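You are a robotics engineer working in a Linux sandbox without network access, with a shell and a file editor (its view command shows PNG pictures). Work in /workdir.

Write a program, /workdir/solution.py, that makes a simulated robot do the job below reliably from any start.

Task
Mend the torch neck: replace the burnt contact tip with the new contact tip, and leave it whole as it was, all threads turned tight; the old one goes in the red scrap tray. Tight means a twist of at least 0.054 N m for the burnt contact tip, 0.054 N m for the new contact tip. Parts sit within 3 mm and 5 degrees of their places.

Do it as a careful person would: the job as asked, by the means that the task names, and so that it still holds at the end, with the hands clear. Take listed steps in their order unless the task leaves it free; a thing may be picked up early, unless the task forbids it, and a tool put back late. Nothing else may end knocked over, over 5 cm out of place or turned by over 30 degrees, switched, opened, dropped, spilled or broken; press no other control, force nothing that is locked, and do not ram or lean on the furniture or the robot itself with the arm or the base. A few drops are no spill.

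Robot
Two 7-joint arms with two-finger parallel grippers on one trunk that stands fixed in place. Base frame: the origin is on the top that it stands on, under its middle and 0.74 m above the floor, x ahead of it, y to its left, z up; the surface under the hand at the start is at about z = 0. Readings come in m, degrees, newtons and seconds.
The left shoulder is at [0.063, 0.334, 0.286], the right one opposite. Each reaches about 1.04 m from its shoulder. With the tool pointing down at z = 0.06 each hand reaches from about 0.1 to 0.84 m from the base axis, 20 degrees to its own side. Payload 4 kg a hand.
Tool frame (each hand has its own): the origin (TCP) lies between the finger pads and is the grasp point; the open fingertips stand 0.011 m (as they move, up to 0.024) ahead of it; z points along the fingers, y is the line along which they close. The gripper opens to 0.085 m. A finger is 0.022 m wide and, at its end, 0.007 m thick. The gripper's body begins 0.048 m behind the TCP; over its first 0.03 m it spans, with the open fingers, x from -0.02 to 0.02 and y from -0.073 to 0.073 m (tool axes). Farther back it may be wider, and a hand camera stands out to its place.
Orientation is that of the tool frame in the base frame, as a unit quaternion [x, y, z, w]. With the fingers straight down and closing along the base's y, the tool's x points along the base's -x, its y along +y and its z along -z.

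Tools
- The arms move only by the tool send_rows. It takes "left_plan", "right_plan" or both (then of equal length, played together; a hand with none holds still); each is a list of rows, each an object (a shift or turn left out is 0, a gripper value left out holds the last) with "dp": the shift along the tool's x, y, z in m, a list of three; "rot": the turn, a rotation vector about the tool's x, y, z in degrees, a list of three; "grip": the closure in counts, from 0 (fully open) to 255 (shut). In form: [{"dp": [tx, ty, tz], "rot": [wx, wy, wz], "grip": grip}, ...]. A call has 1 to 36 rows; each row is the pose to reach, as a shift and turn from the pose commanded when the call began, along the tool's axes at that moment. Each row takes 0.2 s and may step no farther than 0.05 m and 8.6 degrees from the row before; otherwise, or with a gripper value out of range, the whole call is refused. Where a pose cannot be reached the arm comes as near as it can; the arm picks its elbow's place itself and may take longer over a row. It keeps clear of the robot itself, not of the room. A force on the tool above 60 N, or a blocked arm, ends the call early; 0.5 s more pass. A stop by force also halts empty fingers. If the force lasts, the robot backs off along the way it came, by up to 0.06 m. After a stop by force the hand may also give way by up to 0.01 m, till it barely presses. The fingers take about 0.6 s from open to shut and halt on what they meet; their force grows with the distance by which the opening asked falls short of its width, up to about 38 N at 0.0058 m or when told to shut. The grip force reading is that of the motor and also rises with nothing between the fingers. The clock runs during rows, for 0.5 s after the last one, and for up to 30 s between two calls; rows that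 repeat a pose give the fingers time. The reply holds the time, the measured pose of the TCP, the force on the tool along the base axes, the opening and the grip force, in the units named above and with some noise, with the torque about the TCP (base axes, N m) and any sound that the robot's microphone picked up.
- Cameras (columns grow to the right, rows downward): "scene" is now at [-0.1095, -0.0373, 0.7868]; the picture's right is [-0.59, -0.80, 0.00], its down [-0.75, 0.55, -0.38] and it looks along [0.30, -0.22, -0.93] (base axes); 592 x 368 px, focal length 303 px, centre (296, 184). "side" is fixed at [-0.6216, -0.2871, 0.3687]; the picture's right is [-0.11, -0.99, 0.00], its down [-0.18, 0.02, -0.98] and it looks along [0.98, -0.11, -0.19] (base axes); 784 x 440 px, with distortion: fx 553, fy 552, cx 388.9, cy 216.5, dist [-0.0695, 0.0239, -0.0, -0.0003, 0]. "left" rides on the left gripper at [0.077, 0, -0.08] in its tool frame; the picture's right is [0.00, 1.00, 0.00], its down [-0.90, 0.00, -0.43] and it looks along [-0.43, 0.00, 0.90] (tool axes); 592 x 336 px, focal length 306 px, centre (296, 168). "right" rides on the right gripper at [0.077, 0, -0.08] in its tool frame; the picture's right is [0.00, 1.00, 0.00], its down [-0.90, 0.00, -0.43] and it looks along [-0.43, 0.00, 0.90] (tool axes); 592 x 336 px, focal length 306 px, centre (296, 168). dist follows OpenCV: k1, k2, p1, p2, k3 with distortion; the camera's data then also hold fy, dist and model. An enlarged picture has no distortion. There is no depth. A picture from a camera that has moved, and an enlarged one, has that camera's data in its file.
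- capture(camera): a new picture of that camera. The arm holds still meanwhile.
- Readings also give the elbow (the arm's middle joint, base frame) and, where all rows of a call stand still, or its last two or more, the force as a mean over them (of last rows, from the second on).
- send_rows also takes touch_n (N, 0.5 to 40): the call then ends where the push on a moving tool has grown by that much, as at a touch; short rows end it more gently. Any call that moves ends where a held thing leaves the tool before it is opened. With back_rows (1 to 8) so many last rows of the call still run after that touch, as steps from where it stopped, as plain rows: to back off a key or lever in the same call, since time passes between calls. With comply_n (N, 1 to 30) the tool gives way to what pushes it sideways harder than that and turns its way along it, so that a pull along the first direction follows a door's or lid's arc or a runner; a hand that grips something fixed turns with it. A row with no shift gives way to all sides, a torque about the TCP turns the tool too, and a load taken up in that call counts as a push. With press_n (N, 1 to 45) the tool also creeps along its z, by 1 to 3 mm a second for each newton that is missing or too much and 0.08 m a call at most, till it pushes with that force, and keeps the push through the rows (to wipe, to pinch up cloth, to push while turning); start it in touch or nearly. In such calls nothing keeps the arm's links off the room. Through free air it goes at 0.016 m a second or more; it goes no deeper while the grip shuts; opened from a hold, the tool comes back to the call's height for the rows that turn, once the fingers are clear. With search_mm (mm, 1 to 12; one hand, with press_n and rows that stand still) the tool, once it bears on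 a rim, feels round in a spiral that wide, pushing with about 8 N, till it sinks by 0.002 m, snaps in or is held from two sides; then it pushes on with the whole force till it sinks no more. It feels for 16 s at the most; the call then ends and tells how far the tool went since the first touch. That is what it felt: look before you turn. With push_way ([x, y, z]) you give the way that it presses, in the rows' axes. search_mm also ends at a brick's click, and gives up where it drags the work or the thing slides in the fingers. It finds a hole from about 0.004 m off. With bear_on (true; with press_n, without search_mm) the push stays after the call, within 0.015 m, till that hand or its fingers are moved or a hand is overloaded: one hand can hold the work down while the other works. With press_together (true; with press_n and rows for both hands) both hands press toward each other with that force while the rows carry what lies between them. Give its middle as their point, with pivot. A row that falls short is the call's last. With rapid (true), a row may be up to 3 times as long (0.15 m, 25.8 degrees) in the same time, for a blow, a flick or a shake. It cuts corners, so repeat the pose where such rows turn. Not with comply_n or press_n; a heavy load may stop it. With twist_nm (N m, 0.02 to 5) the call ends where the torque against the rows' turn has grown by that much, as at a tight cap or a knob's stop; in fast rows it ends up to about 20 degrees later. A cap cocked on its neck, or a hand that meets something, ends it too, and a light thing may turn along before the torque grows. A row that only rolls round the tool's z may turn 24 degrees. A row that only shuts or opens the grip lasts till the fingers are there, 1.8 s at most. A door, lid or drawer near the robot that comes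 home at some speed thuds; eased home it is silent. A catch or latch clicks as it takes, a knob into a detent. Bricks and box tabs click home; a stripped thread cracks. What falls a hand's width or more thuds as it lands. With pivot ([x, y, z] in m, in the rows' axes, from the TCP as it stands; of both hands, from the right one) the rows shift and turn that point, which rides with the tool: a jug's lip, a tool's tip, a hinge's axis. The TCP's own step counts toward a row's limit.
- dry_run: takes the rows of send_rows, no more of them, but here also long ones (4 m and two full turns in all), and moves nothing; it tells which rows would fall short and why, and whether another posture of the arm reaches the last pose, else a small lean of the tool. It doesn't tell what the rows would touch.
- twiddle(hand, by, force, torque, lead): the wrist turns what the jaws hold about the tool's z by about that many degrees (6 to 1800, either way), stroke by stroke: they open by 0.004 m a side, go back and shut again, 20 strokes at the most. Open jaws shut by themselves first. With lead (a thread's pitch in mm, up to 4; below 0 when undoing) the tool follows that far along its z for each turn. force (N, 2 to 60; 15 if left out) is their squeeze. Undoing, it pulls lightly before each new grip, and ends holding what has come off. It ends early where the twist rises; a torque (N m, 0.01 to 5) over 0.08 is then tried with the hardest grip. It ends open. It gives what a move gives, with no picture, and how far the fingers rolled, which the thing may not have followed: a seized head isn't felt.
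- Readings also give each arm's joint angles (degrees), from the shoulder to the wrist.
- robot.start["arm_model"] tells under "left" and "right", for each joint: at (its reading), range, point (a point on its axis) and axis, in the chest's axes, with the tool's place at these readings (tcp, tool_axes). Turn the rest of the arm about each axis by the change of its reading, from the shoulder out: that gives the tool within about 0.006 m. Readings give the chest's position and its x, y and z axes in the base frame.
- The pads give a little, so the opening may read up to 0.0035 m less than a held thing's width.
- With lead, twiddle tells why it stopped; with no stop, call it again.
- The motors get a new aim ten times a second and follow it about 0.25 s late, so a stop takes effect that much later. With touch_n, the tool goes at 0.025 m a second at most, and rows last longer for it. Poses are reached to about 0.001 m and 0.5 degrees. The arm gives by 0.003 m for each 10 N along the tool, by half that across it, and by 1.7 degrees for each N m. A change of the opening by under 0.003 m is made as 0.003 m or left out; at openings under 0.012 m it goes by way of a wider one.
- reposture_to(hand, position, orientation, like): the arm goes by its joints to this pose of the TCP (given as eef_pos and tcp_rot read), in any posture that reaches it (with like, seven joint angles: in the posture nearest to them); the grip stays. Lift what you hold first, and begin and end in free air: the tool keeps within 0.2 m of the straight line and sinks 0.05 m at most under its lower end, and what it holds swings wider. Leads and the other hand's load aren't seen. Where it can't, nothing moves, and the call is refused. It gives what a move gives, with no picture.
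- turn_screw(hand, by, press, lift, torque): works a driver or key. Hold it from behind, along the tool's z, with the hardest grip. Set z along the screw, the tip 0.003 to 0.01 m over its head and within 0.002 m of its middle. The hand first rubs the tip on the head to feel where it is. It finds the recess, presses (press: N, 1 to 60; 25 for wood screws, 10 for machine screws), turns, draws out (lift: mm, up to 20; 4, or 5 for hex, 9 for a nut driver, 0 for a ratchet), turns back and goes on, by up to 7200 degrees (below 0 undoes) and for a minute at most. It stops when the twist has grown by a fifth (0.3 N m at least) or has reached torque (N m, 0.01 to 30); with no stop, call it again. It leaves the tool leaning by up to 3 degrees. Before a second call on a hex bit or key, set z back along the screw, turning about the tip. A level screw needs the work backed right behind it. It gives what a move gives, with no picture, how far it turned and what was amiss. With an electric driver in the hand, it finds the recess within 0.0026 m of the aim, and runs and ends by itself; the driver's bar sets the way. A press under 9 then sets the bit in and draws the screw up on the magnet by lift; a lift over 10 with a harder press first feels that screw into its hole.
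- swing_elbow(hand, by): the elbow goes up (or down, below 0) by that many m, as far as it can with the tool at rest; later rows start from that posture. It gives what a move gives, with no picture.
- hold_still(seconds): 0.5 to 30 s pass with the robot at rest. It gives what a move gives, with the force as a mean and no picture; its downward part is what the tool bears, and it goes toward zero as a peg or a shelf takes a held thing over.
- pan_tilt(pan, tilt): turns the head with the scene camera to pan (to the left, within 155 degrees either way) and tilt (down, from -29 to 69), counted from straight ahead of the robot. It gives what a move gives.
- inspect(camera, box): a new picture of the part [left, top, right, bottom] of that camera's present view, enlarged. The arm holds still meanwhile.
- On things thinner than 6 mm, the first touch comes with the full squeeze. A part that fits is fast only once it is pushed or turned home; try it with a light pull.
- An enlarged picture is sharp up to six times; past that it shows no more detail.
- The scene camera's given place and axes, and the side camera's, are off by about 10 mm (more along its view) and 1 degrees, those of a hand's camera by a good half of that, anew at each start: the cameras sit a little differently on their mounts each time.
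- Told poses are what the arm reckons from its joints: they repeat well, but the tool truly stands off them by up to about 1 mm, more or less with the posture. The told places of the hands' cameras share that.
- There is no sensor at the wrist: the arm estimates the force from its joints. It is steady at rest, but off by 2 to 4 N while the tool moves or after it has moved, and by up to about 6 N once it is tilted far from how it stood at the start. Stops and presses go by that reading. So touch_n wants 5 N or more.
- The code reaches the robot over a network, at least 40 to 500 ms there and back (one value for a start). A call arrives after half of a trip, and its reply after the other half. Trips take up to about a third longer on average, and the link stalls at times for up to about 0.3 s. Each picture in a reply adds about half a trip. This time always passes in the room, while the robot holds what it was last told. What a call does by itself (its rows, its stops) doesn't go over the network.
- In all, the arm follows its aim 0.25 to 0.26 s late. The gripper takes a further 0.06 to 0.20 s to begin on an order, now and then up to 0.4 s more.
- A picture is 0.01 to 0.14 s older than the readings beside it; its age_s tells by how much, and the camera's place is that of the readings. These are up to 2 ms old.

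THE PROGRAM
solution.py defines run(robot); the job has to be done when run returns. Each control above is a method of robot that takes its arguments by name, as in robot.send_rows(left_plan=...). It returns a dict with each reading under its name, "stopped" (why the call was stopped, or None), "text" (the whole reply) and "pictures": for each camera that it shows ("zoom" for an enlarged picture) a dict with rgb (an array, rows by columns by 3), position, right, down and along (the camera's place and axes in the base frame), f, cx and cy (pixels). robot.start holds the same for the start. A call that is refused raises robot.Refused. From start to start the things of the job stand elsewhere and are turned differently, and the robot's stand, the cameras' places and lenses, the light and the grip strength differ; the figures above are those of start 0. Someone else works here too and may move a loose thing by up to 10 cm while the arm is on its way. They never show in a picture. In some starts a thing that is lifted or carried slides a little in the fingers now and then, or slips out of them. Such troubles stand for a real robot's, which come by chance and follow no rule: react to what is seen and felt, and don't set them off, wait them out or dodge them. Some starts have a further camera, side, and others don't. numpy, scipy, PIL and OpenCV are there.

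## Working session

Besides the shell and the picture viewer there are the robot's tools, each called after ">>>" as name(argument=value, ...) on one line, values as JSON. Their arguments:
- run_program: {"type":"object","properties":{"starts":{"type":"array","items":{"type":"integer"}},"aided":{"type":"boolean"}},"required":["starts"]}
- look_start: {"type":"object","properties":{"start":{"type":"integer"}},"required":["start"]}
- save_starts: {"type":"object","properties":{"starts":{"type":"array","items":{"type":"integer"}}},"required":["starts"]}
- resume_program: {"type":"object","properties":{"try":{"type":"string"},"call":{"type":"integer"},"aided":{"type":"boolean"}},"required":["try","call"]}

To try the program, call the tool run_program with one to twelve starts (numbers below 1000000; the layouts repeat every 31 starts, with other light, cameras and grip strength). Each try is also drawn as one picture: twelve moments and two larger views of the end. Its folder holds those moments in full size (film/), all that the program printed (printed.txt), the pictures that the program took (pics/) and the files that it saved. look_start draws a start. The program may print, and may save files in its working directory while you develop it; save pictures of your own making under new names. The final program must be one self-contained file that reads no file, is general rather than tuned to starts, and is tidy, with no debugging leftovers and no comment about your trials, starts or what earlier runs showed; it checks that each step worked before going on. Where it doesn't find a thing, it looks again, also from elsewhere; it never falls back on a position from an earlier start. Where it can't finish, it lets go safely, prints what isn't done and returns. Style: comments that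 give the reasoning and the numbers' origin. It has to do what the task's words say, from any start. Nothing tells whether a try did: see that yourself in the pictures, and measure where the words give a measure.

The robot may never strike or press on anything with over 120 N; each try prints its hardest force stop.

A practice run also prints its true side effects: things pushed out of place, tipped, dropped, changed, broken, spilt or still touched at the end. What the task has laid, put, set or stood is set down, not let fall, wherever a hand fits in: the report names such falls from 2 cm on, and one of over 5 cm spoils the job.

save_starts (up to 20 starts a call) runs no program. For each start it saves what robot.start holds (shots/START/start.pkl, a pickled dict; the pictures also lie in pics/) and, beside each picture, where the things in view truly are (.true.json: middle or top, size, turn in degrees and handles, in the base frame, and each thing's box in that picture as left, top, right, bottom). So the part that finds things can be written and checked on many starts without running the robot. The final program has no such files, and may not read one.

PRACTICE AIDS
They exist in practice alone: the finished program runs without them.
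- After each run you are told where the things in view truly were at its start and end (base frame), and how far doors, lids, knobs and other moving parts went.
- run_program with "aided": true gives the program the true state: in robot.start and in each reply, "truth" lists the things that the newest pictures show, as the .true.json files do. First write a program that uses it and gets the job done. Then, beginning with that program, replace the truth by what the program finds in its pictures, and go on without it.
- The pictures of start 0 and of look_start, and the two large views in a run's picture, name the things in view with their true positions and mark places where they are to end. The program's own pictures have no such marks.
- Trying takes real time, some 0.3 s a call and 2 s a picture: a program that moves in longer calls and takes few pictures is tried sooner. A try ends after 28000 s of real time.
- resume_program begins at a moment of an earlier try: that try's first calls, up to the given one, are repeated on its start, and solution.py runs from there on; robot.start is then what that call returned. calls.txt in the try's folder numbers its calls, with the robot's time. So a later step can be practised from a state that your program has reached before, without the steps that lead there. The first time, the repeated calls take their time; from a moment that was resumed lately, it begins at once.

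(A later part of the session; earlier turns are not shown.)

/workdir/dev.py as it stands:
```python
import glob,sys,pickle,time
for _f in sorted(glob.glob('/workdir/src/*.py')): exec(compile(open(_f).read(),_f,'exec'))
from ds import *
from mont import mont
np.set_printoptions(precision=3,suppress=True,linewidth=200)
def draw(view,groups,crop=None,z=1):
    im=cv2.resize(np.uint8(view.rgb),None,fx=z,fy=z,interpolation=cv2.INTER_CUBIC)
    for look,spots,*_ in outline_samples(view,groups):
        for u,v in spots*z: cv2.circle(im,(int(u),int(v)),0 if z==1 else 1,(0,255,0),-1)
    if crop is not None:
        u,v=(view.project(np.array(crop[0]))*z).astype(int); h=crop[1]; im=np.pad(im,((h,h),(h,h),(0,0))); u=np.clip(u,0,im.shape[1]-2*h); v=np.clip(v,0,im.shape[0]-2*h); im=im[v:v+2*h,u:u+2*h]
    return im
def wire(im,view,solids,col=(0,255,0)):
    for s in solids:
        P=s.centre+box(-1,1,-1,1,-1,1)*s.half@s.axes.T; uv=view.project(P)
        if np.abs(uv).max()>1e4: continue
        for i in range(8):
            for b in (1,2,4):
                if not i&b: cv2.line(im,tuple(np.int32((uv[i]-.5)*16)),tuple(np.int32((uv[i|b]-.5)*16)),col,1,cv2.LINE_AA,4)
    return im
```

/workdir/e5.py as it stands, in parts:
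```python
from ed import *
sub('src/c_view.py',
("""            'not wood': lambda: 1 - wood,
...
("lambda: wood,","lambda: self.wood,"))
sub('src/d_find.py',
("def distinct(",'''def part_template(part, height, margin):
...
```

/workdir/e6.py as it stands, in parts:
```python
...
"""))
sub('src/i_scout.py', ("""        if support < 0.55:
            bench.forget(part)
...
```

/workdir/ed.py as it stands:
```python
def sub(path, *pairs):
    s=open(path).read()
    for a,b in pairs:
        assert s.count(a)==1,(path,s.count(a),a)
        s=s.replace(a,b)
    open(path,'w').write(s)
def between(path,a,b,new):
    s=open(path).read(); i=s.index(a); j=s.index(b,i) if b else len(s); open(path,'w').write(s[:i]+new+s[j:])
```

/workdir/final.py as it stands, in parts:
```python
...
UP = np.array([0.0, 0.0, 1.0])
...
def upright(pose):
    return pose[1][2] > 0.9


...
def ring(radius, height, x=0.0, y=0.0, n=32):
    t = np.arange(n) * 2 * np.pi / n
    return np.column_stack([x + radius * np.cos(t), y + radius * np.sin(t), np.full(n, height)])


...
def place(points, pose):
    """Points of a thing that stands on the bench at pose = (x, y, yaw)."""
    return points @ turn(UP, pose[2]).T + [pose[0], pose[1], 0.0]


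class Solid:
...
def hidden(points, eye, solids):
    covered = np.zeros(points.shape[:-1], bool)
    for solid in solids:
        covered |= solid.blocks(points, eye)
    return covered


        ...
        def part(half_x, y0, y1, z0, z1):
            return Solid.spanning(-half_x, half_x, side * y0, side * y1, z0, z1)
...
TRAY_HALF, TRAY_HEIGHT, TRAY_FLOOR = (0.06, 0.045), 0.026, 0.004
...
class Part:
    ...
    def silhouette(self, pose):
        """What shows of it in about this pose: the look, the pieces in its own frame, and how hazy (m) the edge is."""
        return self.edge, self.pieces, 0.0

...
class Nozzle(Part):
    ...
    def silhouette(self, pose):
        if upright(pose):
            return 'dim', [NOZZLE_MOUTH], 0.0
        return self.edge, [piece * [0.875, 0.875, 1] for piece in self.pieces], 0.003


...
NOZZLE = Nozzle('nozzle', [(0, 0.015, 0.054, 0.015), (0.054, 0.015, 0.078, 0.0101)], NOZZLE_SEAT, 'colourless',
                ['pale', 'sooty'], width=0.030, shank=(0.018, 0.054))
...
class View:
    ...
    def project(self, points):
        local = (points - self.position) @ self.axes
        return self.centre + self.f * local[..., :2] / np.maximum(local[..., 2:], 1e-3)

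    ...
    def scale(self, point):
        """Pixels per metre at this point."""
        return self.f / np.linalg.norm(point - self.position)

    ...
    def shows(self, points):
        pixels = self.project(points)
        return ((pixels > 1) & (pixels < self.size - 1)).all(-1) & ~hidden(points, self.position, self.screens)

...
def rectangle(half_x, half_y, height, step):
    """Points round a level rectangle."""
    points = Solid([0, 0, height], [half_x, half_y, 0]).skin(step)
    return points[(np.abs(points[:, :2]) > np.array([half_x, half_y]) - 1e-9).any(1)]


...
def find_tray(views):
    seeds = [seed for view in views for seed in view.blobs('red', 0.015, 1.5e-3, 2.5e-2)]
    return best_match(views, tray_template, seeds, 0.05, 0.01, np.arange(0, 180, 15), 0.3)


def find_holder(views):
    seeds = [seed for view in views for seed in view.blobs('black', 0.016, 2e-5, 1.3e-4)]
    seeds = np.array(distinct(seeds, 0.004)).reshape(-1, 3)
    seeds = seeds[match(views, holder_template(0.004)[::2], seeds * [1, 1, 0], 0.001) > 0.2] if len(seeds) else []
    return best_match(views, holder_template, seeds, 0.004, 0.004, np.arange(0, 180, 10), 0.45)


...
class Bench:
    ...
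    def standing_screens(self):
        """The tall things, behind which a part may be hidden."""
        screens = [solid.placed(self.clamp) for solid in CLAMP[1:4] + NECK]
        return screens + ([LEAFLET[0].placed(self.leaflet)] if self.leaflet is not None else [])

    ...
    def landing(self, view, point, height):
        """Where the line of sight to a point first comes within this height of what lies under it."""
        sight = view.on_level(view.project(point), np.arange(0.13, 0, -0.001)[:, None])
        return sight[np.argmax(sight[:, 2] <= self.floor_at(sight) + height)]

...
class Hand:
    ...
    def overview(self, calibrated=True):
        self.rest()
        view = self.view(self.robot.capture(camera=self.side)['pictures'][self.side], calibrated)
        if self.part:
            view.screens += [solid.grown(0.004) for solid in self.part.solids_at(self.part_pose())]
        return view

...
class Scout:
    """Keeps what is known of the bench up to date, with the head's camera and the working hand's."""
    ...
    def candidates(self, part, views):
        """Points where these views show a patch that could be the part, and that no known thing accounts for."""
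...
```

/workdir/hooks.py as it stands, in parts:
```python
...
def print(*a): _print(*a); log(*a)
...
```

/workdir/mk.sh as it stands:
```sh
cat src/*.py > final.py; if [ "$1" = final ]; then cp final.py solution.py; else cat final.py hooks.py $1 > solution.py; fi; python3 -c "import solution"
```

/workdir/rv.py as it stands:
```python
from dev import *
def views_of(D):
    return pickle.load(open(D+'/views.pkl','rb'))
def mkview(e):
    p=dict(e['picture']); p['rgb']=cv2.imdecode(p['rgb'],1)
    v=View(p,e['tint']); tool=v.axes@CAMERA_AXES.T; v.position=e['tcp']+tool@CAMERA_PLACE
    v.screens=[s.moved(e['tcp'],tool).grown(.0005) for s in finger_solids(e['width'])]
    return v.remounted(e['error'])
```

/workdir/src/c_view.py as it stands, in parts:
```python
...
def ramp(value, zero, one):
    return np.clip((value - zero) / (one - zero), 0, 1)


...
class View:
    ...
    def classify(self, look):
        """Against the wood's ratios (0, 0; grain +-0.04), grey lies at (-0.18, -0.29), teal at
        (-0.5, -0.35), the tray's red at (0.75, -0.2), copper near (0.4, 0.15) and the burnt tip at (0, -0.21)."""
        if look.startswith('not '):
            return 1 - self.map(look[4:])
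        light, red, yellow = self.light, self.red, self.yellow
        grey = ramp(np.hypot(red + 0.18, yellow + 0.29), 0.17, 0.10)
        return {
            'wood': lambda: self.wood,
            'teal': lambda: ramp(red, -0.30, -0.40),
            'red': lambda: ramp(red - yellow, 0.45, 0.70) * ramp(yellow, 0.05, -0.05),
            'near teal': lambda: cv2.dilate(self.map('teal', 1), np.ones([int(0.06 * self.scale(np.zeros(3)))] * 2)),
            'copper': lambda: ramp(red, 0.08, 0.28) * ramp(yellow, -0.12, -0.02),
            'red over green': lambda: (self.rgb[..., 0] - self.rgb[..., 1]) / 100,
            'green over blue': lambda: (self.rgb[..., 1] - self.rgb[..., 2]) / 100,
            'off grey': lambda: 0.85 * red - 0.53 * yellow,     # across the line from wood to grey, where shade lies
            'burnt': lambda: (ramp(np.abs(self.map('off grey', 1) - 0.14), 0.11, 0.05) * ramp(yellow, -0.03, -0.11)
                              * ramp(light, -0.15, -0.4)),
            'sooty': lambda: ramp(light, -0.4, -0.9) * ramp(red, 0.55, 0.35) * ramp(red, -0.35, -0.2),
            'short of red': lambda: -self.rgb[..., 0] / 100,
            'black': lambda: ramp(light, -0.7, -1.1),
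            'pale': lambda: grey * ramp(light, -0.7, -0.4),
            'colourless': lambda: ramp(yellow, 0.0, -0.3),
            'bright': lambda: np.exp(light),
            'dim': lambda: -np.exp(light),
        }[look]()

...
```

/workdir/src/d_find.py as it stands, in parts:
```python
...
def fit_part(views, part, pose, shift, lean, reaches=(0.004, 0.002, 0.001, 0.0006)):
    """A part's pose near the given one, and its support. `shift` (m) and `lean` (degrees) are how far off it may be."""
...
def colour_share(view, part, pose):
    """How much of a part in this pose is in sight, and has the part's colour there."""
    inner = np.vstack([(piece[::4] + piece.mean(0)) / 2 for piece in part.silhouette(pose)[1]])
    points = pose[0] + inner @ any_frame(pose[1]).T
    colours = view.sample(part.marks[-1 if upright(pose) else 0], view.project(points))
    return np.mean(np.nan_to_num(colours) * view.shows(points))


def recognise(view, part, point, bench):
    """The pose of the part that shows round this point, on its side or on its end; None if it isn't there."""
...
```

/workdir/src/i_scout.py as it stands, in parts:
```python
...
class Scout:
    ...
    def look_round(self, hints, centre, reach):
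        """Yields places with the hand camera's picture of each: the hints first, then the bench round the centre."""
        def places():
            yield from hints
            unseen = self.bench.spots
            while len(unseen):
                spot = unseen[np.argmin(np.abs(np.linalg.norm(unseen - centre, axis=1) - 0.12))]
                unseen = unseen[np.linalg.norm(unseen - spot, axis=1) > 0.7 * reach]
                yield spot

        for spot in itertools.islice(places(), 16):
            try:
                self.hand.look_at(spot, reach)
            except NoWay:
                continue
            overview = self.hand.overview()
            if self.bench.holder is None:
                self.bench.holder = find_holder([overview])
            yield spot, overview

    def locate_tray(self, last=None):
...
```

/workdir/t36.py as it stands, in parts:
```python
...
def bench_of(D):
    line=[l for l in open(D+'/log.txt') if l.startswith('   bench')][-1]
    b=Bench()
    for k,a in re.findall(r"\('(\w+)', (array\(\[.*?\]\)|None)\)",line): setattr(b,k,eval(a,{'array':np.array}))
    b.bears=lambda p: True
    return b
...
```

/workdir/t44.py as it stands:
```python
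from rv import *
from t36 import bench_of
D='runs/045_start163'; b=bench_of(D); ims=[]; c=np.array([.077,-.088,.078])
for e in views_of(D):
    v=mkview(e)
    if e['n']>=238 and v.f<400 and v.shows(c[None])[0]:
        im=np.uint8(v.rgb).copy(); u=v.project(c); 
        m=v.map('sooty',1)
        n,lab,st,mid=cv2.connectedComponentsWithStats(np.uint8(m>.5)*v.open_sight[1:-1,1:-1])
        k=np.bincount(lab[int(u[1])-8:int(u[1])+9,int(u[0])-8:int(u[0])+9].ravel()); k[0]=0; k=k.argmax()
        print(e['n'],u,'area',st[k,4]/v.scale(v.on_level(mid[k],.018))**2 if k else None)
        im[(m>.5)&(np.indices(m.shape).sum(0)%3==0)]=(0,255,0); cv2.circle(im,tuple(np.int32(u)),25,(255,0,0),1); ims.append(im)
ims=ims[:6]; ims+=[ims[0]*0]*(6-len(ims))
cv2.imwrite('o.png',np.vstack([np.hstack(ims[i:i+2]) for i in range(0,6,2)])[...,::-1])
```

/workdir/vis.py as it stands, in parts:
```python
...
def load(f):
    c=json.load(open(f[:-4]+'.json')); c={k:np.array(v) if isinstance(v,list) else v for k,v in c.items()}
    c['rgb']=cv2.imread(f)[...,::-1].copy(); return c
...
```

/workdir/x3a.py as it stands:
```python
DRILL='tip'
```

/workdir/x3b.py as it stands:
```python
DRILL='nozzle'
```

View /workdir/o.png

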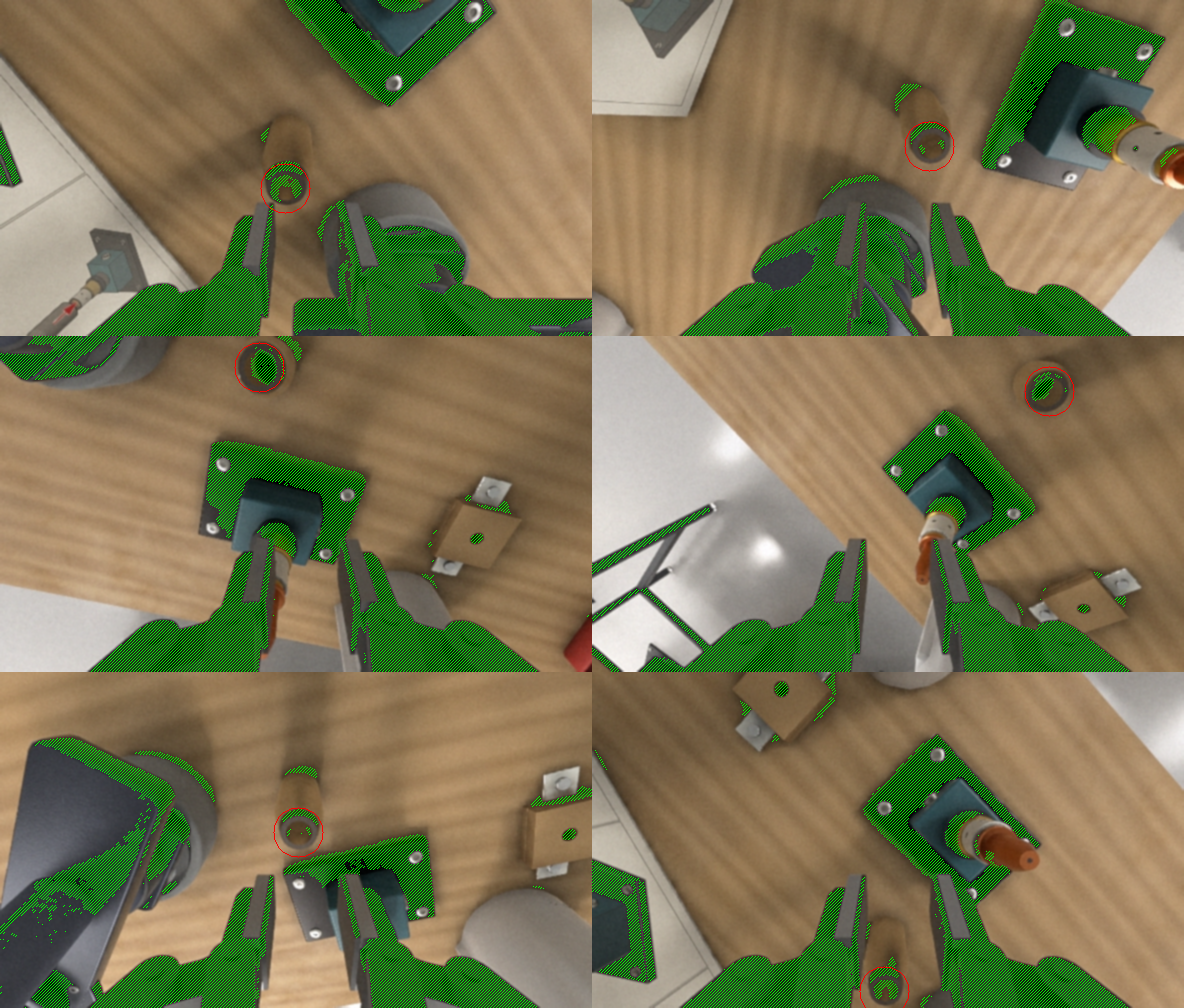

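```bash
cd /workdir && cat > t45.py <<'EOF'
from rv import *
from t36 import bench_of
import os
S=[]
for D in sorted(glob.glob('runs/04[345]_*')+glob.glob('runs/031_*')+glob.glob('runs/02[89]_*')):
    if not os.path.exists(D+'/views.pkl'): continue
    try: b=bench_of(D)
    except Exception: continue
    k=0
    for e in views_of(D):
        T=e['truth'].get('torch nozzle')
        if not T or abs(T['centre'][2]-.039)>.002 or T['tilt']>2 or e['picture']['f']>400 or .028<e['width']<.031: continue
        v=mkview(e); c=np.array(T['centre'])+.039*UP
        if (c-v.position)@v.axes[:,2]<.05 or not v.shows(c+ring(.014,0,n=8)).all() or hidden(c+ring(.014,0,n=8),v.position,b.standing_screens()).any(): continue
        k+=1
        if k<=5: S.append((D,e,b.__dict__|{'bears':None}))
pickle.dump(S,open('stand.pkl','wb')); print(len(S))
ims=[]; rows=[]
for D,e,b in S:
    v=mkview(e); c=np.array(e['truth']['torch nozzle']['centre'])+.039*UP
    u=v.project(c+ring(.009,-.001,n=16)).astype(int); r=[np.median(m[u[:,1],u[:,0]]) for m in (v.light,v.red,v.yellow)]; rows.append(r)
    h=int(.03*v.scale(c)); x,y=v.project(c).astype(int); im=np.pad(np.uint8(v.rgb),((h,h),(h,h),(0,0)))[y:y+2*h,x:x+2*h]; ims.append(cv2.resize(im,(90,90)))
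rows=np.array(rows); print(np.percentile(rows,[0,5,25,50,75,95,100],axis=0))
ims=ims[:130]; ims+=[ims[0]*0]*(-len(ims)%13)
cv2.imwrite('o.png',np.vstack([np.hstack(ims[i:i+13]) for i in range(0,len(ims),13)])[...,::-1])
EOF
export OMP_NUM_THREADS=1 OPENBLAS_NUM_THREADS=1; python3 t45.py
```

```text
17
[[-0.763 -0.108 -0.233]
 [-0.655 -0.105 -0.221]
 [-0.515 -0.091 -0.211]
 [-0.481 -0.087 -0.204]
 [-0.395 -0.084 -0.195]
 [-0.286 -0.062 -0.163]
 [-0.267 -0.053 -0.127]]
```

View /workdir/o.png

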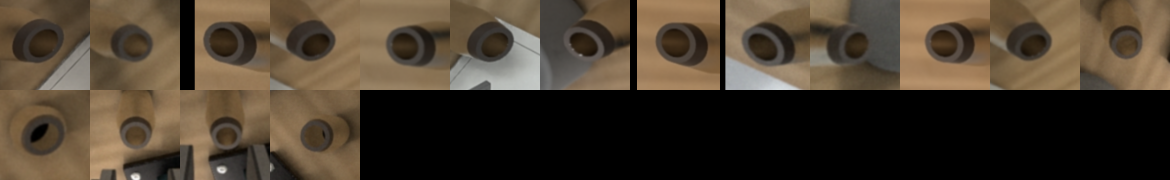

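```bash
cd /workdir && cat > e7.py <<'EOF'
from ed import *
sub('src/c_view.py', ("""            'sooty': lambda: ramp(light, -0.4, -0.9) * ramp(red, 0.55, 0.35) * ramp(red, -0.35, -0.2),
""", """            'sooty': lambda: ramp(np.hypot(red + 0.085, yellow + 0.2), 0.12, 0.06) * ramp(light, -0.1, -0.3),
"""))
sub('src/d_find.py', ("""    inner = np.vstack([(piece[::4] + piece.mean(0)) / 2 for piece in part.silhouette(pose)[1]])
""", """    inset = 0.15 if upright(pose) else 0.5      # a standing nozzle has its colour on the rim alone
    inner = np.vstack([piece[::4] + inset * (piece.mean(0) - piece[::4]) for piece in part.silhouette(pose)[1]])
"""))
EOF
cat > t46.py <<'EOF'
from rv import *
from t36 import bench_of
import os
hit=tot=false=0; rec=[]
for D,e,bd in pickle.load(open('stand.pkl','rb')):
    b=bench_of(D); sc=Scout.__new__(Scout); sc.bench=b; v=mkview(e); c=np.array(e['truth']['torch nozzle']['centre'])
    want=b.landing(v,c+.037*UP,.018); P=sc.candidates(NOZZLE,[v]); d=[np.linalg.norm(p-want) for p in P]
    tot+=1; hit+=min(d+[1])<.015; false+=sum(x>.015 for x in d)
    if min(d+[1])<.015:
        r=recognise(v,NOZZLE,P[np.argmin(d)],b); rec.append(None if r is None else round(1e3*np.linalg.norm(r[0]-c),1))
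print(hit,tot,false,rec)
rec=[]
for D in sorted(glob.glob('runs/04[35]_*')):
    b=bench_of(D)
    for e in views_of(D):
        T=e['truth'].get('torch nozzle')
        if not T or abs(T['centre'][2]-.039)>.002 or e['picture']['f']<400 or not .04<e['width']<.05: continue
        v=mkview(e); c=np.array(T['centre'])
        if not v.shows(c+.039*UP+ring(.012,0,n=8)).all(): continue
        r=recognise(v,NOZZLE,b.landing(v,c+.037*UP,.018),b); rec.append((None if r is None else round(1e3*np.linalg.norm(r[0]-c),1), round(colour_share(v,NOZZLE,fit_part([v],NOZZLE,(c,UP),.002,.1)[0]),2)))
print(' '.join(f'{a}/{b}' for a,b in rec))
EOF
export OMP_NUM_THREADS=1 OPENBLAS_NUM_THREADS=1; python3 t46.py; python3 e7.py; python3 t46.py; python3 t44.py >/dev/null
```

```text
12 17 111 [np.float64(1.2), np.float64(2.9), np.float64(2.3), np.float64(1.6), np.float64(2.2), np.float64(3.4), None, np.float64(2.5), None, np.float64(3.2), None, np.float64(1.9)]
1.7/0.4300000071525574 99.0/0.38999998569488525 2.5/0.75 2.3/0.7200000286102295 0.9/0.4000000059604645 1.7/0.5199999809265137 None/0.2199999988079071 None/0.20000000298023224 2.3/0.6100000143051147 2.1/0.6200000047683716 1.7/0.6000000238418579 2.1/0.5299999713897705 1.6/0.6499999761581421 1.8/0.6299999952316284 1.6/0.8199999928474426 1.5/0.7900000214576721 1.7/0.7599999904632568 1.5/0.6899999976158142 1.3/0.5299999713897705 1.2/0.4699999988079071 2.6/0.47999998927116394 2.1/0.46000000834465027 1.3/0.800000011920929 1.4/0.800000011920929 1.8/0.7599999904632568 1.9/0.7599999904632568 2.4/0.5199999809265137 2.1/0.5 None/0.4000000059604645 95.9/0.36000001430511475 2.0/0.5 1.6/0.4300000071525574 1.3/0.44999998807907104 1.8/0.5299999713897705 1.6/0.4699999988079071
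15 17 94 [np.float64(0.6), np.float64(1.9), np.float64(2.9), np.float64(1.5), np.float64(2.3), np.float64(1.2), np.float64(2.2), np.float64(3.4), np.float64(2.5), np.float64(1.9), np.float64(1.5), np.float64(2.4), np.float64(1.3), np.float64(1.9), np.float64(1.5)]
1.7/0.7900000214576721 1.7/0.7799999713897705 2.5/0.75 2.3/0.75 0.9/0.7099999785423279 1.7/0.7400000095367432 1.4/0.8399999737739563 1.6/0.8700000047683716 2.3/0.5600000023841858 2.1/0.5699999928474426 1.7/0.6700000166893005 2.1/0.6700000166893005 1.6/0.7300000190734863 1.8/0.7400000095367432 1.6/0.75 1.5/0.7599999904632568 1.7/0.6499999761581421 1.5/0.6800000071525574 1.3/0.699999988079071 1.2/0.699999988079071 2.6/0.8100000023841858 2.1/0.8399999737739563 1.3/0.6399999856948853 1.4/0.6299999952316284 1.8/0.7400000095367432 1.9/0.7300000190734863 2.4/0.7799999713897705 2.1/0.7799999713897705 1.5/0.7900000214576721 1.5/0.7900000214576721 2.0/0.7099999785423279 1.6/0.699999988079071 1.3/0.7699999809265137 1.8/0.7599999904632568 1.6/0.6800000071525574
```

View /workdir/o.png

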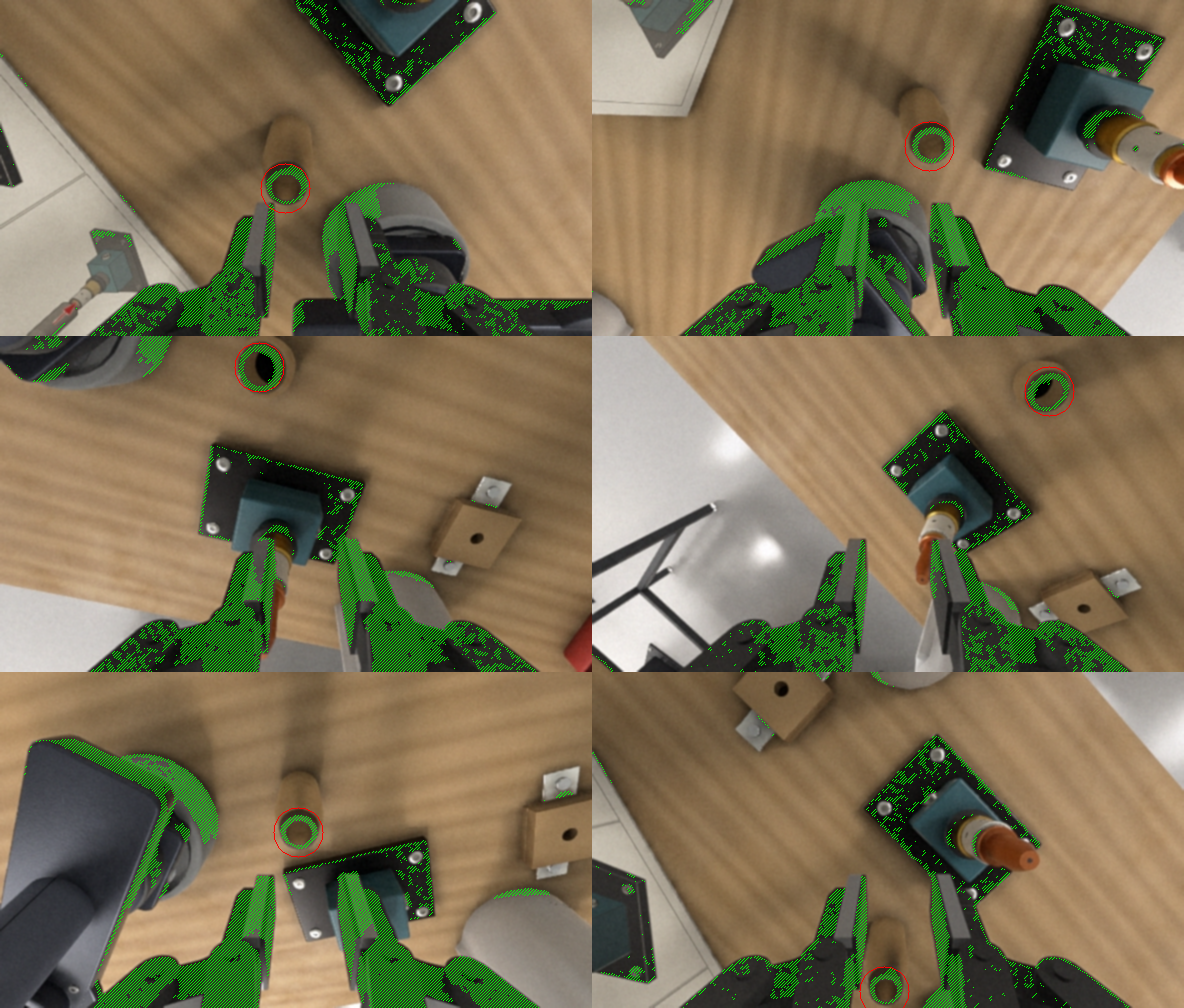

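```bash
cd /workdir && cat > e8.py <<'EOF'
from ed import *
sub('src/c_view.py', ("""            'sooty': lambda: ramp(np.hypot(red + 0.085, yellow + 0.2), 0.12, 0.06) * ramp(light, -0.1, -0.3),
""", """            'sooty': lambda: ramp(np.hypot(red + 0.085, yellow + 0.2), 0.12, 0.06) * ramp(np.abs(light + 0.65), 0.55, 0.35),
"""))
EOF
python3 e8.py; export OMP_NUM_THREADS=1 OPENBLAS_NUM_THREADS=1; python3 t46.py | cut -c1-60; sh mk.sh "x3.py x3b.py"
```

```text
15 17 77 [np.float64(0.6), np.float64(1.9), np.float64(2.9),
1.7/0.7900000214576721 1.7/0.7799999713897705 2.5/0.75 2.3/0
```

>>> run_program(starts=[161,165,166,167,168,169], aided=true)

```text
start 161: the program ran to its end; ended at 502 s after 322 calls; force stops 0; side effects: tn nozzle on the floor; tn nozzle was dropped, not set down; picture: runs/046_start161/film.png
truly, at the start (base frame, m): new contact tip middle [0.204, -0.048, 0.008], turned -88.0 degrees; torch nozzle middle [0.11, -0.155, 0.103], turned 90.0 degrees; scrap top [0.062, 0.141, 0.004], turned 96.0 degrees
truly, at the end (base frame, m): gas diffuser middle [0.111, -0.155, 0.091], turned 88.0 degrees; new contact tip middle [0.204, -0.048, 0.008], turned -88.0 degrees; torch nozzle middle [0.434, -0.387, -0.725], turned -100.0 degrees; burnt contact tip middle [0.11, -0.155, 0.119], turned 90.0 degrees; scrap top [0.062, 0.141, 0.004], turned 96.0 degrees; red scrap tray middle [0.062, 0.141, 0.013], turned 96.0 degrees; clamp bar middle [0.04, -0.61, 0.007], turned 88.0 degrees; star knob middle [0.04, -0.535, 0.016], turned 90.0 degrees; leaflet middle [-0.232, 0.097, 0.133], turned 108.0 degrees
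DRILL noz ok  at 45 32s [0.108, -0.068, 0.039] 0 slant 0
DRILL noz ok  at 72 20s [0.113, -0.157, 0.115] 6 slant 0
![90] heard: thud
DRILL noz ok  at 90 39s [-0.097, -0.137, 0.015] 90 slant 95
![117] heard: thud
DRILL noz ok  at 117 49s [0.094, -0.253, 0.015] 90 slant 107
![153] heard: thud
![154] heard: thud, thud
Setback: the nozzle is no longer where it was
Setback: didn't find the nozzle
DRILL noz FAIL at 153 234s [0.434, -0.387, -0.725] 90 slant 107
END 501.8 s 321 calls 1 refused; cpu 43 | leaf [21. 14.] -1.1 tray [3. 7.] holder [ 3. -2.] rise noz 12.0

start 165: the program ran to its end; ended at 619 s after 412 calls; force stops 0; side effects: tn nozzle on the floor; tn nozzle was dropped, not set down; picture: runs/046_start165/film.png
truly, at the start (base frame, m): new contact tip middle [0.198, 0.055, 0.008], turned 43.0 degrees; torch nozzle middle [0.16, -0.105, 0.103], turned 90.0 degrees; scrap top [0.158, 0.216, 0.004], turned 85.0 degrees; red scrap tray middle [0.158, 0.216, 0.013], turned 85.0 degrees
truly, at the end (base frame, m): new contact tip middle [0.198, 0.055, 0.008], turned 43.0 degrees; torch nozzle middle [-0.063, -1.195, -0.725], turned 85.0 degrees; scrap top [0.158, 0.216, 0.004], turned 85.0 degrees; clamp bar middle [0.09, -0.56, 0.007], turned 88.0 degrees; leaflet middle [-0.184, 0.137, 0.133], turned 96.0 degrees; leaflet middle [-0.239, -0.855, 0.133], turned 90.0 degrees
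![43] heard: thud
DRILL noz ok  at 43 54s [0.23, -0.276, 0.015] 90 slant 94
DRILL noz ok  at 76 54s [0.021, -0.07, 0.015] 90 slant 78
![115] heard: thud
DRILL noz ok  at 115 47s [0.098, -0.017, 0.015] 90 slant 105
![151] heard: thud
![152] heard: thud
Setback: the nozzle is no longer where it was
Setback: didn't find the nozzle
DRILL noz FAIL at 151 378s [-0.063, -1.195, -0.725] 90 slant 105
END 618.9 s 412 calls 0 refused; cpu 79 | leaf [ 2. -2.] -0.5 tray [-1.  3.] holder [ 0. -1.] rise noz None rise noz None

start 166: the program ran to its end; ended at 587 s after 348 calls; force stops 0; side effects: tn nozzle was dropped, not set down; picture: runs/046_start166/film.png
truly, at the start (base frame, m): new contact tip middle [0.179, -0.048, 0.008], turned -154.0 degrees; torch nozzle middle [0.11, -0.155, 0.103], turned 90.0 degrees; scrap top [0.177, 0.196, 0.004], turned 81.0 degrees
truly, at the end (base frame, m): new contact tip middle [0.22, -0.075, 0.008], turned -89.0 degrees; torch nozzle middle [0.213, 0.158, 0.015], turned -85.0 degrees; burnt contact tip middle [0.11, -0.155, 0.119], turned 90.0 degrees; scrap top [0.171, 0.231, 0.004], turned 92.0 degrees; clamp bar middle [0.04, -0.61, 0.007], turned 88.0 degrees; star knob middle [0.04, -0.535, 0.016], turned 90.0 degrees; leaflet middle [-0.185, -0.105, 0.133], turned 98.0 degrees
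![48] heard: thud
DRILL noz ok  at 48 31s [0.124, -0.231, 0.02] 107 slant 102
![73] heard: thud
DRILL noz ok  at 73 113s [0.22, -0.326, 0.015] 90 slant 89
Setback: the nozzle is no longer where it was
Setback: didn't find the nozzle
DRILL noz FAIL at 147 329s [0.213, 0.158, 0.015] 90 slant 89
END 586.4 s 347 calls 1 refused; cpu 57 | leaf [ 6. -0.] -2.2 tray [-1.  3.] holder [-1. -0.] rise noz None

start 167: the program ran to its end; ended at 170 s after 108 calls; force stops 0; side effects: none; picture: runs/046_start167/film.png
truly, at the start (base frame, m): new contact tip middle [0.122, -0.023, 0.009], turned 145.0 degrees; torch nozzle middle [0.11, -0.155, 0.103], turned 90.0 degrees; scrap top [0.105, 0.153, 0.004], turned 111.0 degrees
truly, at the end (base frame, m): new contact tip middle [0.122, -0.023, 0.009], turned 145.0 degrees; torch nozzle middle [-0.035, -0.067, 0.015], turned 60.0 degrees; scrap top [0.105, 0.153, 0.004], turned 111.0 degrees; leaflet middle [-0.224, 0.101, 0.133], turned 98.0 degrees; red scrap tray middle [0.105, 0.153, 0.013], turned 111.0 degrees; clamp bar middle [0.04, -0.61, 0.007], turned 88.0 degrees; star knob middle [0.04, -0.535, 0.016], turned 90.0 degrees
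still held
Setback: found no way to grip the nozzle
Setback: found no way to grip the nozzle
DRILL noz FAIL at 51 70s [-0.035, -0.067, 0.015] 90 slant 0
END 169.4 s 108 calls 0 refused; cpu 12 | leaf [14.  7.] 1.9 tray [ 1. -1.] holder None rise noz None

start 168: the program ran to its end; ended at 675 s after 453 calls; force stops 0; side effects: tn nozzle on the floor; picture: runs/046_start168/film.png
truly, at the start (base frame, m): new contact tip middle [0.02, -0.085, 0.008], turned 150.0 degrees; torch nozzle middle [0.025, -0.18, 0.103], turned -45.0 degrees; scrap top [0.2, -0.368, 0.004], turned -55.0 degrees; leaflet middle [0.367, -0.168, 0.133], turned -60.0 degrees; red scrap tray middle [0.2, -0.368, 0.013], turned -55.0 degrees
truly, at the end (base frame, m): new contact tip middle [0.02, -0.085, 0.008], turned 150.0 degrees; torch nozzle middle [-0.205, -0.123, -0.725], turned 145.0 degrees; burnt contact tip middle [0.025, -0.18, 0.119], turned -45.0 degrees; scrap top [0.2, -0.368, 0.004], turned -55.0 degrees; star knob middle [-0.194, 0.138, 0.016], turned -45.0 degrees; clamp bar middle [-0.247, 0.191, 0.007], turned -47.0 degrees
DRILL noz ok  at 47 25s [0.028, -0.179, 0.115] 5 slant 0
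Setback: didn't find the nozzle
Setback: didn't find the nozzle
DRILL noz FAIL at 68 564s [-0.205, -0.123, -0.725] 90 slant 0
END 674.4 s 453 calls 0 refused; cpu 66 | leaf [-6.  9.] 0.1 tray [-3.  1.] holder [-4. -1.] rise noz 12.0

start 169: the program ran to its end; ended at 712 s after 453 calls; force stops 0; side effects: none; picture: runs/046_start169/film.png
truly, at the start (base frame, m): new contact tip middle [0.052, -0.108, 0.008], turned -165.0 degrees; torch nozzle middle [0.025, -0.18, 0.103], turned -45.0 degrees; leaflet middle [0.278, -0.175, 0.133], turned -43.0 degrees
truly, at the end (base frame, m): new contact tip middle [0.052, -0.108, 0.008], turned -165.0 degrees; torch nozzle middle [0.026, -0.206, 0.15], turned 93.0 degrees; scrap top [0.181, -0.388, 0.004], turned -53.0 degrees; leaflet middle [0.281, -0.171, 0.133], turned -44.0 degrees; red scrap tray middle [0.181, -0.388, 0.013], turned -53.0 degrees
DRILL noz ok  at 43 20s [0.023, -0.184, 0.115] 5 slant 0
Setback: didn't find the nozzle
Setback: didn't find the nozzle
DRILL noz FAIL at 61 612s [0.026, -0.206, 0.15] 47 slant 0
END 711.9 s 453 calls 0 refused; cpu 100 | leaf [  9. -12.] -0.2 tray [ -5. -20.] holder [ 1. -0.] rise noz 12.0 rise noz None rise noz None
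```

```bash
cd /workdir && awk '/\[14[0-9]\]/,/didn.t find/' runs/046_start166/log.txt | grep -v "repos\|look_at" | cut -c1-150 | awk '!/fit/ || / sup (0\.[3-9]|1)/' | head -60; cat > t47.py <<'EOF'
from rv import *
D=sys.argv[1]; n0=int(sys.argv[2]); c=np.array(eval(sys.argv[3])); ims=[]
for e in views_of(D):
    v=mkview(e)
    if e['n']>=n0 and (c-v.position)@v.axes[:,2]>0 and v.shows(c[None])[0]:
        im=np.uint8(v.rgb).copy(); u=v.project(c); cv2.putText(im,str(e['n']),(5,20),0,.7,(255,0,0),2); cv2.circle(im,tuple(np.int32(u)),45,(255,0,0),1); ims.append(im)
print(len(ims)); ims=ims[:6]; ims+=[ims[0]*0]*(6-len(ims))
cv2.imwrite('o.png',np.vstack([np.hstack(ims[i:i+2]) for i in range(0,6,2)])[...,::-1])
EOF
python3 t47.py runs/046_start166 147 "[0.213, 0.158, 0.015]"
```

```text
  [140] 246s send_ 4  [ 0.2418 -0.3246  0.0549] [-3.3 -1.3 -1.1] w 0.0439 F [-0.2, 0.0, 0.1] q [ 75  62   1  51   0  64 -73]
  [141] 249s send_ 11 {'touch_n': 8} [ 0.2418 -0.3264  0.035 ] [-3.3 -1.3 -1.1] w 0.0439 F [-0.2, 0.9, 1.4] q [ 75  63   1  51  -1  62 -73]
  [142] 250s send_ 1  [ 0.2419 -0.3264  0.0349] [-3.3 -1.3 -1.1] w 0.0301 F [-0.2, 0.6, 1.5] q [ 75  63   1  51  -1  62 -73]
  [143] 251s send_ 2  [ 0.2414 -0.3244  0.0628] [-3.3 -1.3 -1.1] w 0.0301 F [0.2, 0.2, -2.8] q [ 75  61   1  51   0  64 -73]
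DRILL noz ok  at 73 113s [0.22, -0.326, 0.015] 90 slant 89
  [147] 258s send_ 1  [ 0.158  -0.1113  0.1847] [-3.5 -1.5 -1.1] w 0.0383 F [0.9, 0.3, 1.2] q [ 78  24   0 100   1  52 -77]
  [148] 259s send_ 1  [ 0.158  -0.1112  0.1845] [-3.5 -1.5 -1. ] w 0.0 F [0.9, 0.5, 1.1] q [ 78  24   0 100   1  52 -77]
DROP nozzle [ 0.135 -0.112  0.165]
> back_off
  [151] 262s send_ 1  [ 0.158  -0.1112  0.1845] [-3.5 -1.5 -1. ] w 0.0259 F [1.0, 0.2, 1.2] q [ 78  24   0 100   1  52 -77]
> locate nozzle
  [154] capture left
  [159] capture left
  [161] inspect left
   fit nozzle 1 [ 0.0789 -0.1338  0.025 ] tilt 90.0 to 99 sup 0.36 moved [-0.3 -0.1 -0. ] TRUE [0.213, 0.158, 0.015] 90
   fit nozzle 1 [ 0.0789 -0.1338  0.025 ] tilt 90.0 to 99 sup 0.36 moved [-0.3 -0.1 -0. ] TRUE [0.213, 0.158, 0.015] 90
   fit nozzle 1 [ 0.079  -0.1337  0.025 ] tilt 90.0 to 99 sup 0.38 moved [ 0.5 -3.9 -0. ] TRUE [0.213, 0.158, 0.015] 90
   fit nozzle 1 [ 0.0771 -0.1339  0.025 ] tilt 90.0 to -90 sup 0.55 moved [-2.  -0.2 -0. ] TRUE [0.213, 0.158, 0.015] 90
> scene_views
  [163] capture scene
  [164] inspect scene
  [169] capture left
  [171] inspect left
  [174] capture left
  [179] capture left
  [181] inspect left
  [183] inspect left
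  [188] capture left
  [193] capture left
  [195] inspect left
   fit nozzle 1 [ 0.1301 -0.1736  0.067 ] tilt 129.8 to -81 sup 0.33 moved [0.1 0.3 0. ] TRUE [0.213, 0.158, 0.015] 90
   fit nozzle 1 [ 0.1297 -0.1697  0.0638] tilt 130.0 to -84 sup 0.3 moved [ 0.3  0.2 -0. ] TRUE [0.213, 0.158, 0.015] 90
   fit nozzle 1 [ 0.1303 -0.1741  0.0638] tilt 130.0 to -82 sup 0.36 moved [ 0.2 -0.2  0. ] TRUE [0.213, 0.158, 0.015] 90
   fit nozzle 1 [ 0.1304 -0.1744  0.0607] tilt 130.0 to -82 sup 0.3 moved [-0.2  3.4  0. ] TRUE [0.213, 0.158, 0.015] 90
  [198] capture left
  [201] capture left
  [203] inspect left
  [205] inspect left
  [210] capture left
  [215] capture left
  [218] capture left
  [220] inspect left
  [223] capture left
  [225] inspect left
  [230] capture left
  [233] capture left
  [236] capture left
  [238] inspect left
   fit nozzle 1 [0.2089 0.1507 0.0353] tilt 125.9 to 168 sup 0.42 moved [-0.  0. -0.] TRUE [0.213, 0.158, 0.015] 90
   fit nozzle 1 [0.2078 0.1497 0.0377] tilt 130.0 to 166 sup 0.38 moved [-1.1 -0.9  0. ] TRUE [0.213, 0.158, 0.015] 90
   fit nozzle 1 [0.2086 0.1506 0.0353] tilt 126.5 to 168 sup 0.43 moved [ 3.6 -0.8 -0. ] TRUE [0.213, 0.158, 0.015] 90
> pick_up nozzle
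> look_again nozzle
  [241] inspect left
Setback: the nozzle is no longer where it was
> back_off
  [243] 439s send_ 1  [0.2239 0.1508 0.145 ] [  -0.2    0.1 -179.8] w 0.034 F [0.5, -0.1, 1.5] q [ 42   7  -5 135   1  38 132]
> locate nozzle
  [246] capture left
  [249] capture left
11
```

View /workdir/o.png

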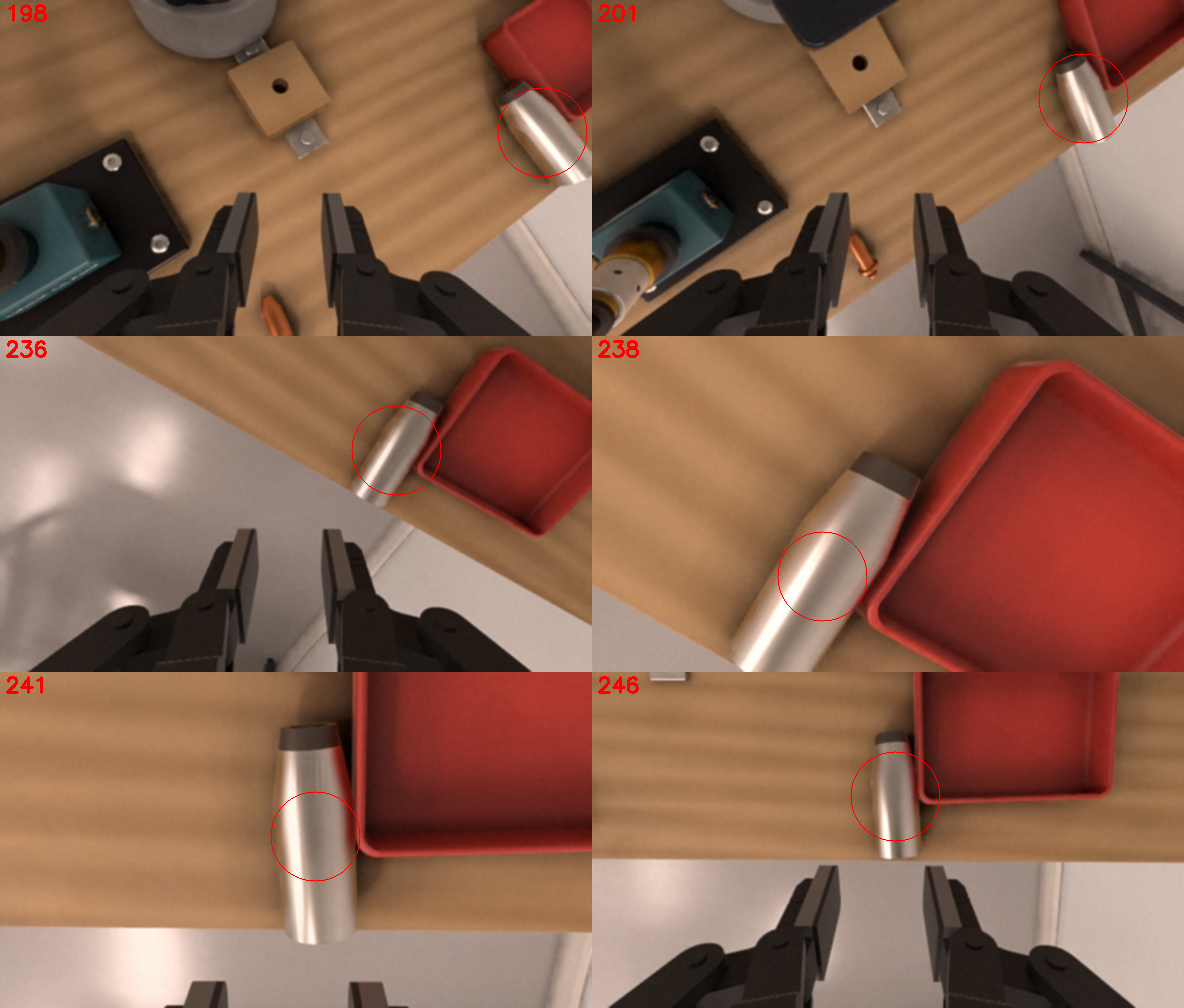

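```bash
cd /workdir && cat > e9.py <<'EOF'
from ed import *
sub('src/i_scout.py', ("""            if self.bench.holder is None:
                self.bench.holder = find_holder([overview])
            yield spot, overview
""", """            if bench.holder is None:
                bench.holder = find_holder([overview])
            tray = find_tray([overview])    # it is loose, and may have been moved
            if tray is not None and overview.shows(place(rectangle(*TRAY_HALF, 0, 0.02), tray)).mean() > 0.7:
                bench.tray = tray
            yield spot, overview
"""), ("""        def places():
            yield from hints
            unseen = self.bench.spots
""", """        bench = self.bench

        def places():
            yield from hints
            unseen = bench.spots
"""))
EOF
python3 e9.py; sh mk.sh "x3.py x3a.py"
for f in $(grep -l "left the tool" runs/0[2-4]*/log.txt); do grep -B4 -m1 "^  \[.*left the tool" $f | grep "^  \[" | tail -3 | awk -v f=$f '{printf "%s %s %s %s z=%s | ", $1,$2,$3,"", $0}' | sed 's/z=[^|]*\[ *\([-0-9.]* *[-0-9.]* *[-0-9.]*\) *\] \[[^|]*|/\1 |/g' | cut -c1-200; echo " $f"; done 2>/dev/null | tail -20
```

```text
[146] 359s send_  0.1119 -0.1507  0.0263 | [147] 360s send_  0.1111 -0.1539  0.054 | [148] 364s repos  0.1108 -0.1534  0.0537 | 
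 runs/028_start62/log.txt
[192] 480s send_  0.0497 -0.1052  0.0444 | [193] 480s send_  0.0498 -0.1041  0.0599 | [194] 482s repos  0.1033 -0.1721  0.1278 | 
 runs/029_start72/log.txt
[119] 316s send_  0.0267 -0.0821  0.058 | [120] 321s repos  0.0703 -0.1233  0.0755 | 
 runs/031_start106/log.txt
[83] 245s send_  0.1107 -0.1588  0.1635 | [84] 246s send_  0.111  -0.1593  0.1656 | [86] 249s repos  0.1058 -0.1645  0.1767 | 
 runs/042_start119/log.txt
[144] 364s send_  0.1779 -0.0387  0.0271 | [145] 365s send_  0.1777 -0.0398  0.0274 | [146] 366s send_  0.1985 -0.0425  0.0459 | 
 runs/043_start136/log.txt
[117] 282s send_  0.1449 -0.1409  0.0646 | [118] 287s repos  0.1724 -0.1343  0.0658 | 
 runs/043_start149/log.txt
[225] 363s send_  0.2101 -0.2347  0.0352 | [226] 364s send_  0.2083 -0.2338  0.0622 | [227] 365s repos  0.2095 -0.2323  0.1072 | 
 runs/044_start155/log.txt
[62] 97s send_  0.0241 -0.1808  0.2254 | [63] 98s repos  0.0434 -0.1108  0.2272 | [64] 101s repos  0.0759 -0.0834  0.0947 | 
 runs/045_start157/log.txt
[232] 647s send_  0.0748 -0.08    0.0451 | [233] 648s send_  0.0747 -0.0795  0.0592 | [234] 650s repos  0.0672 -0.0991  0.1191 | 
 runs/045_start163/log.txt
```

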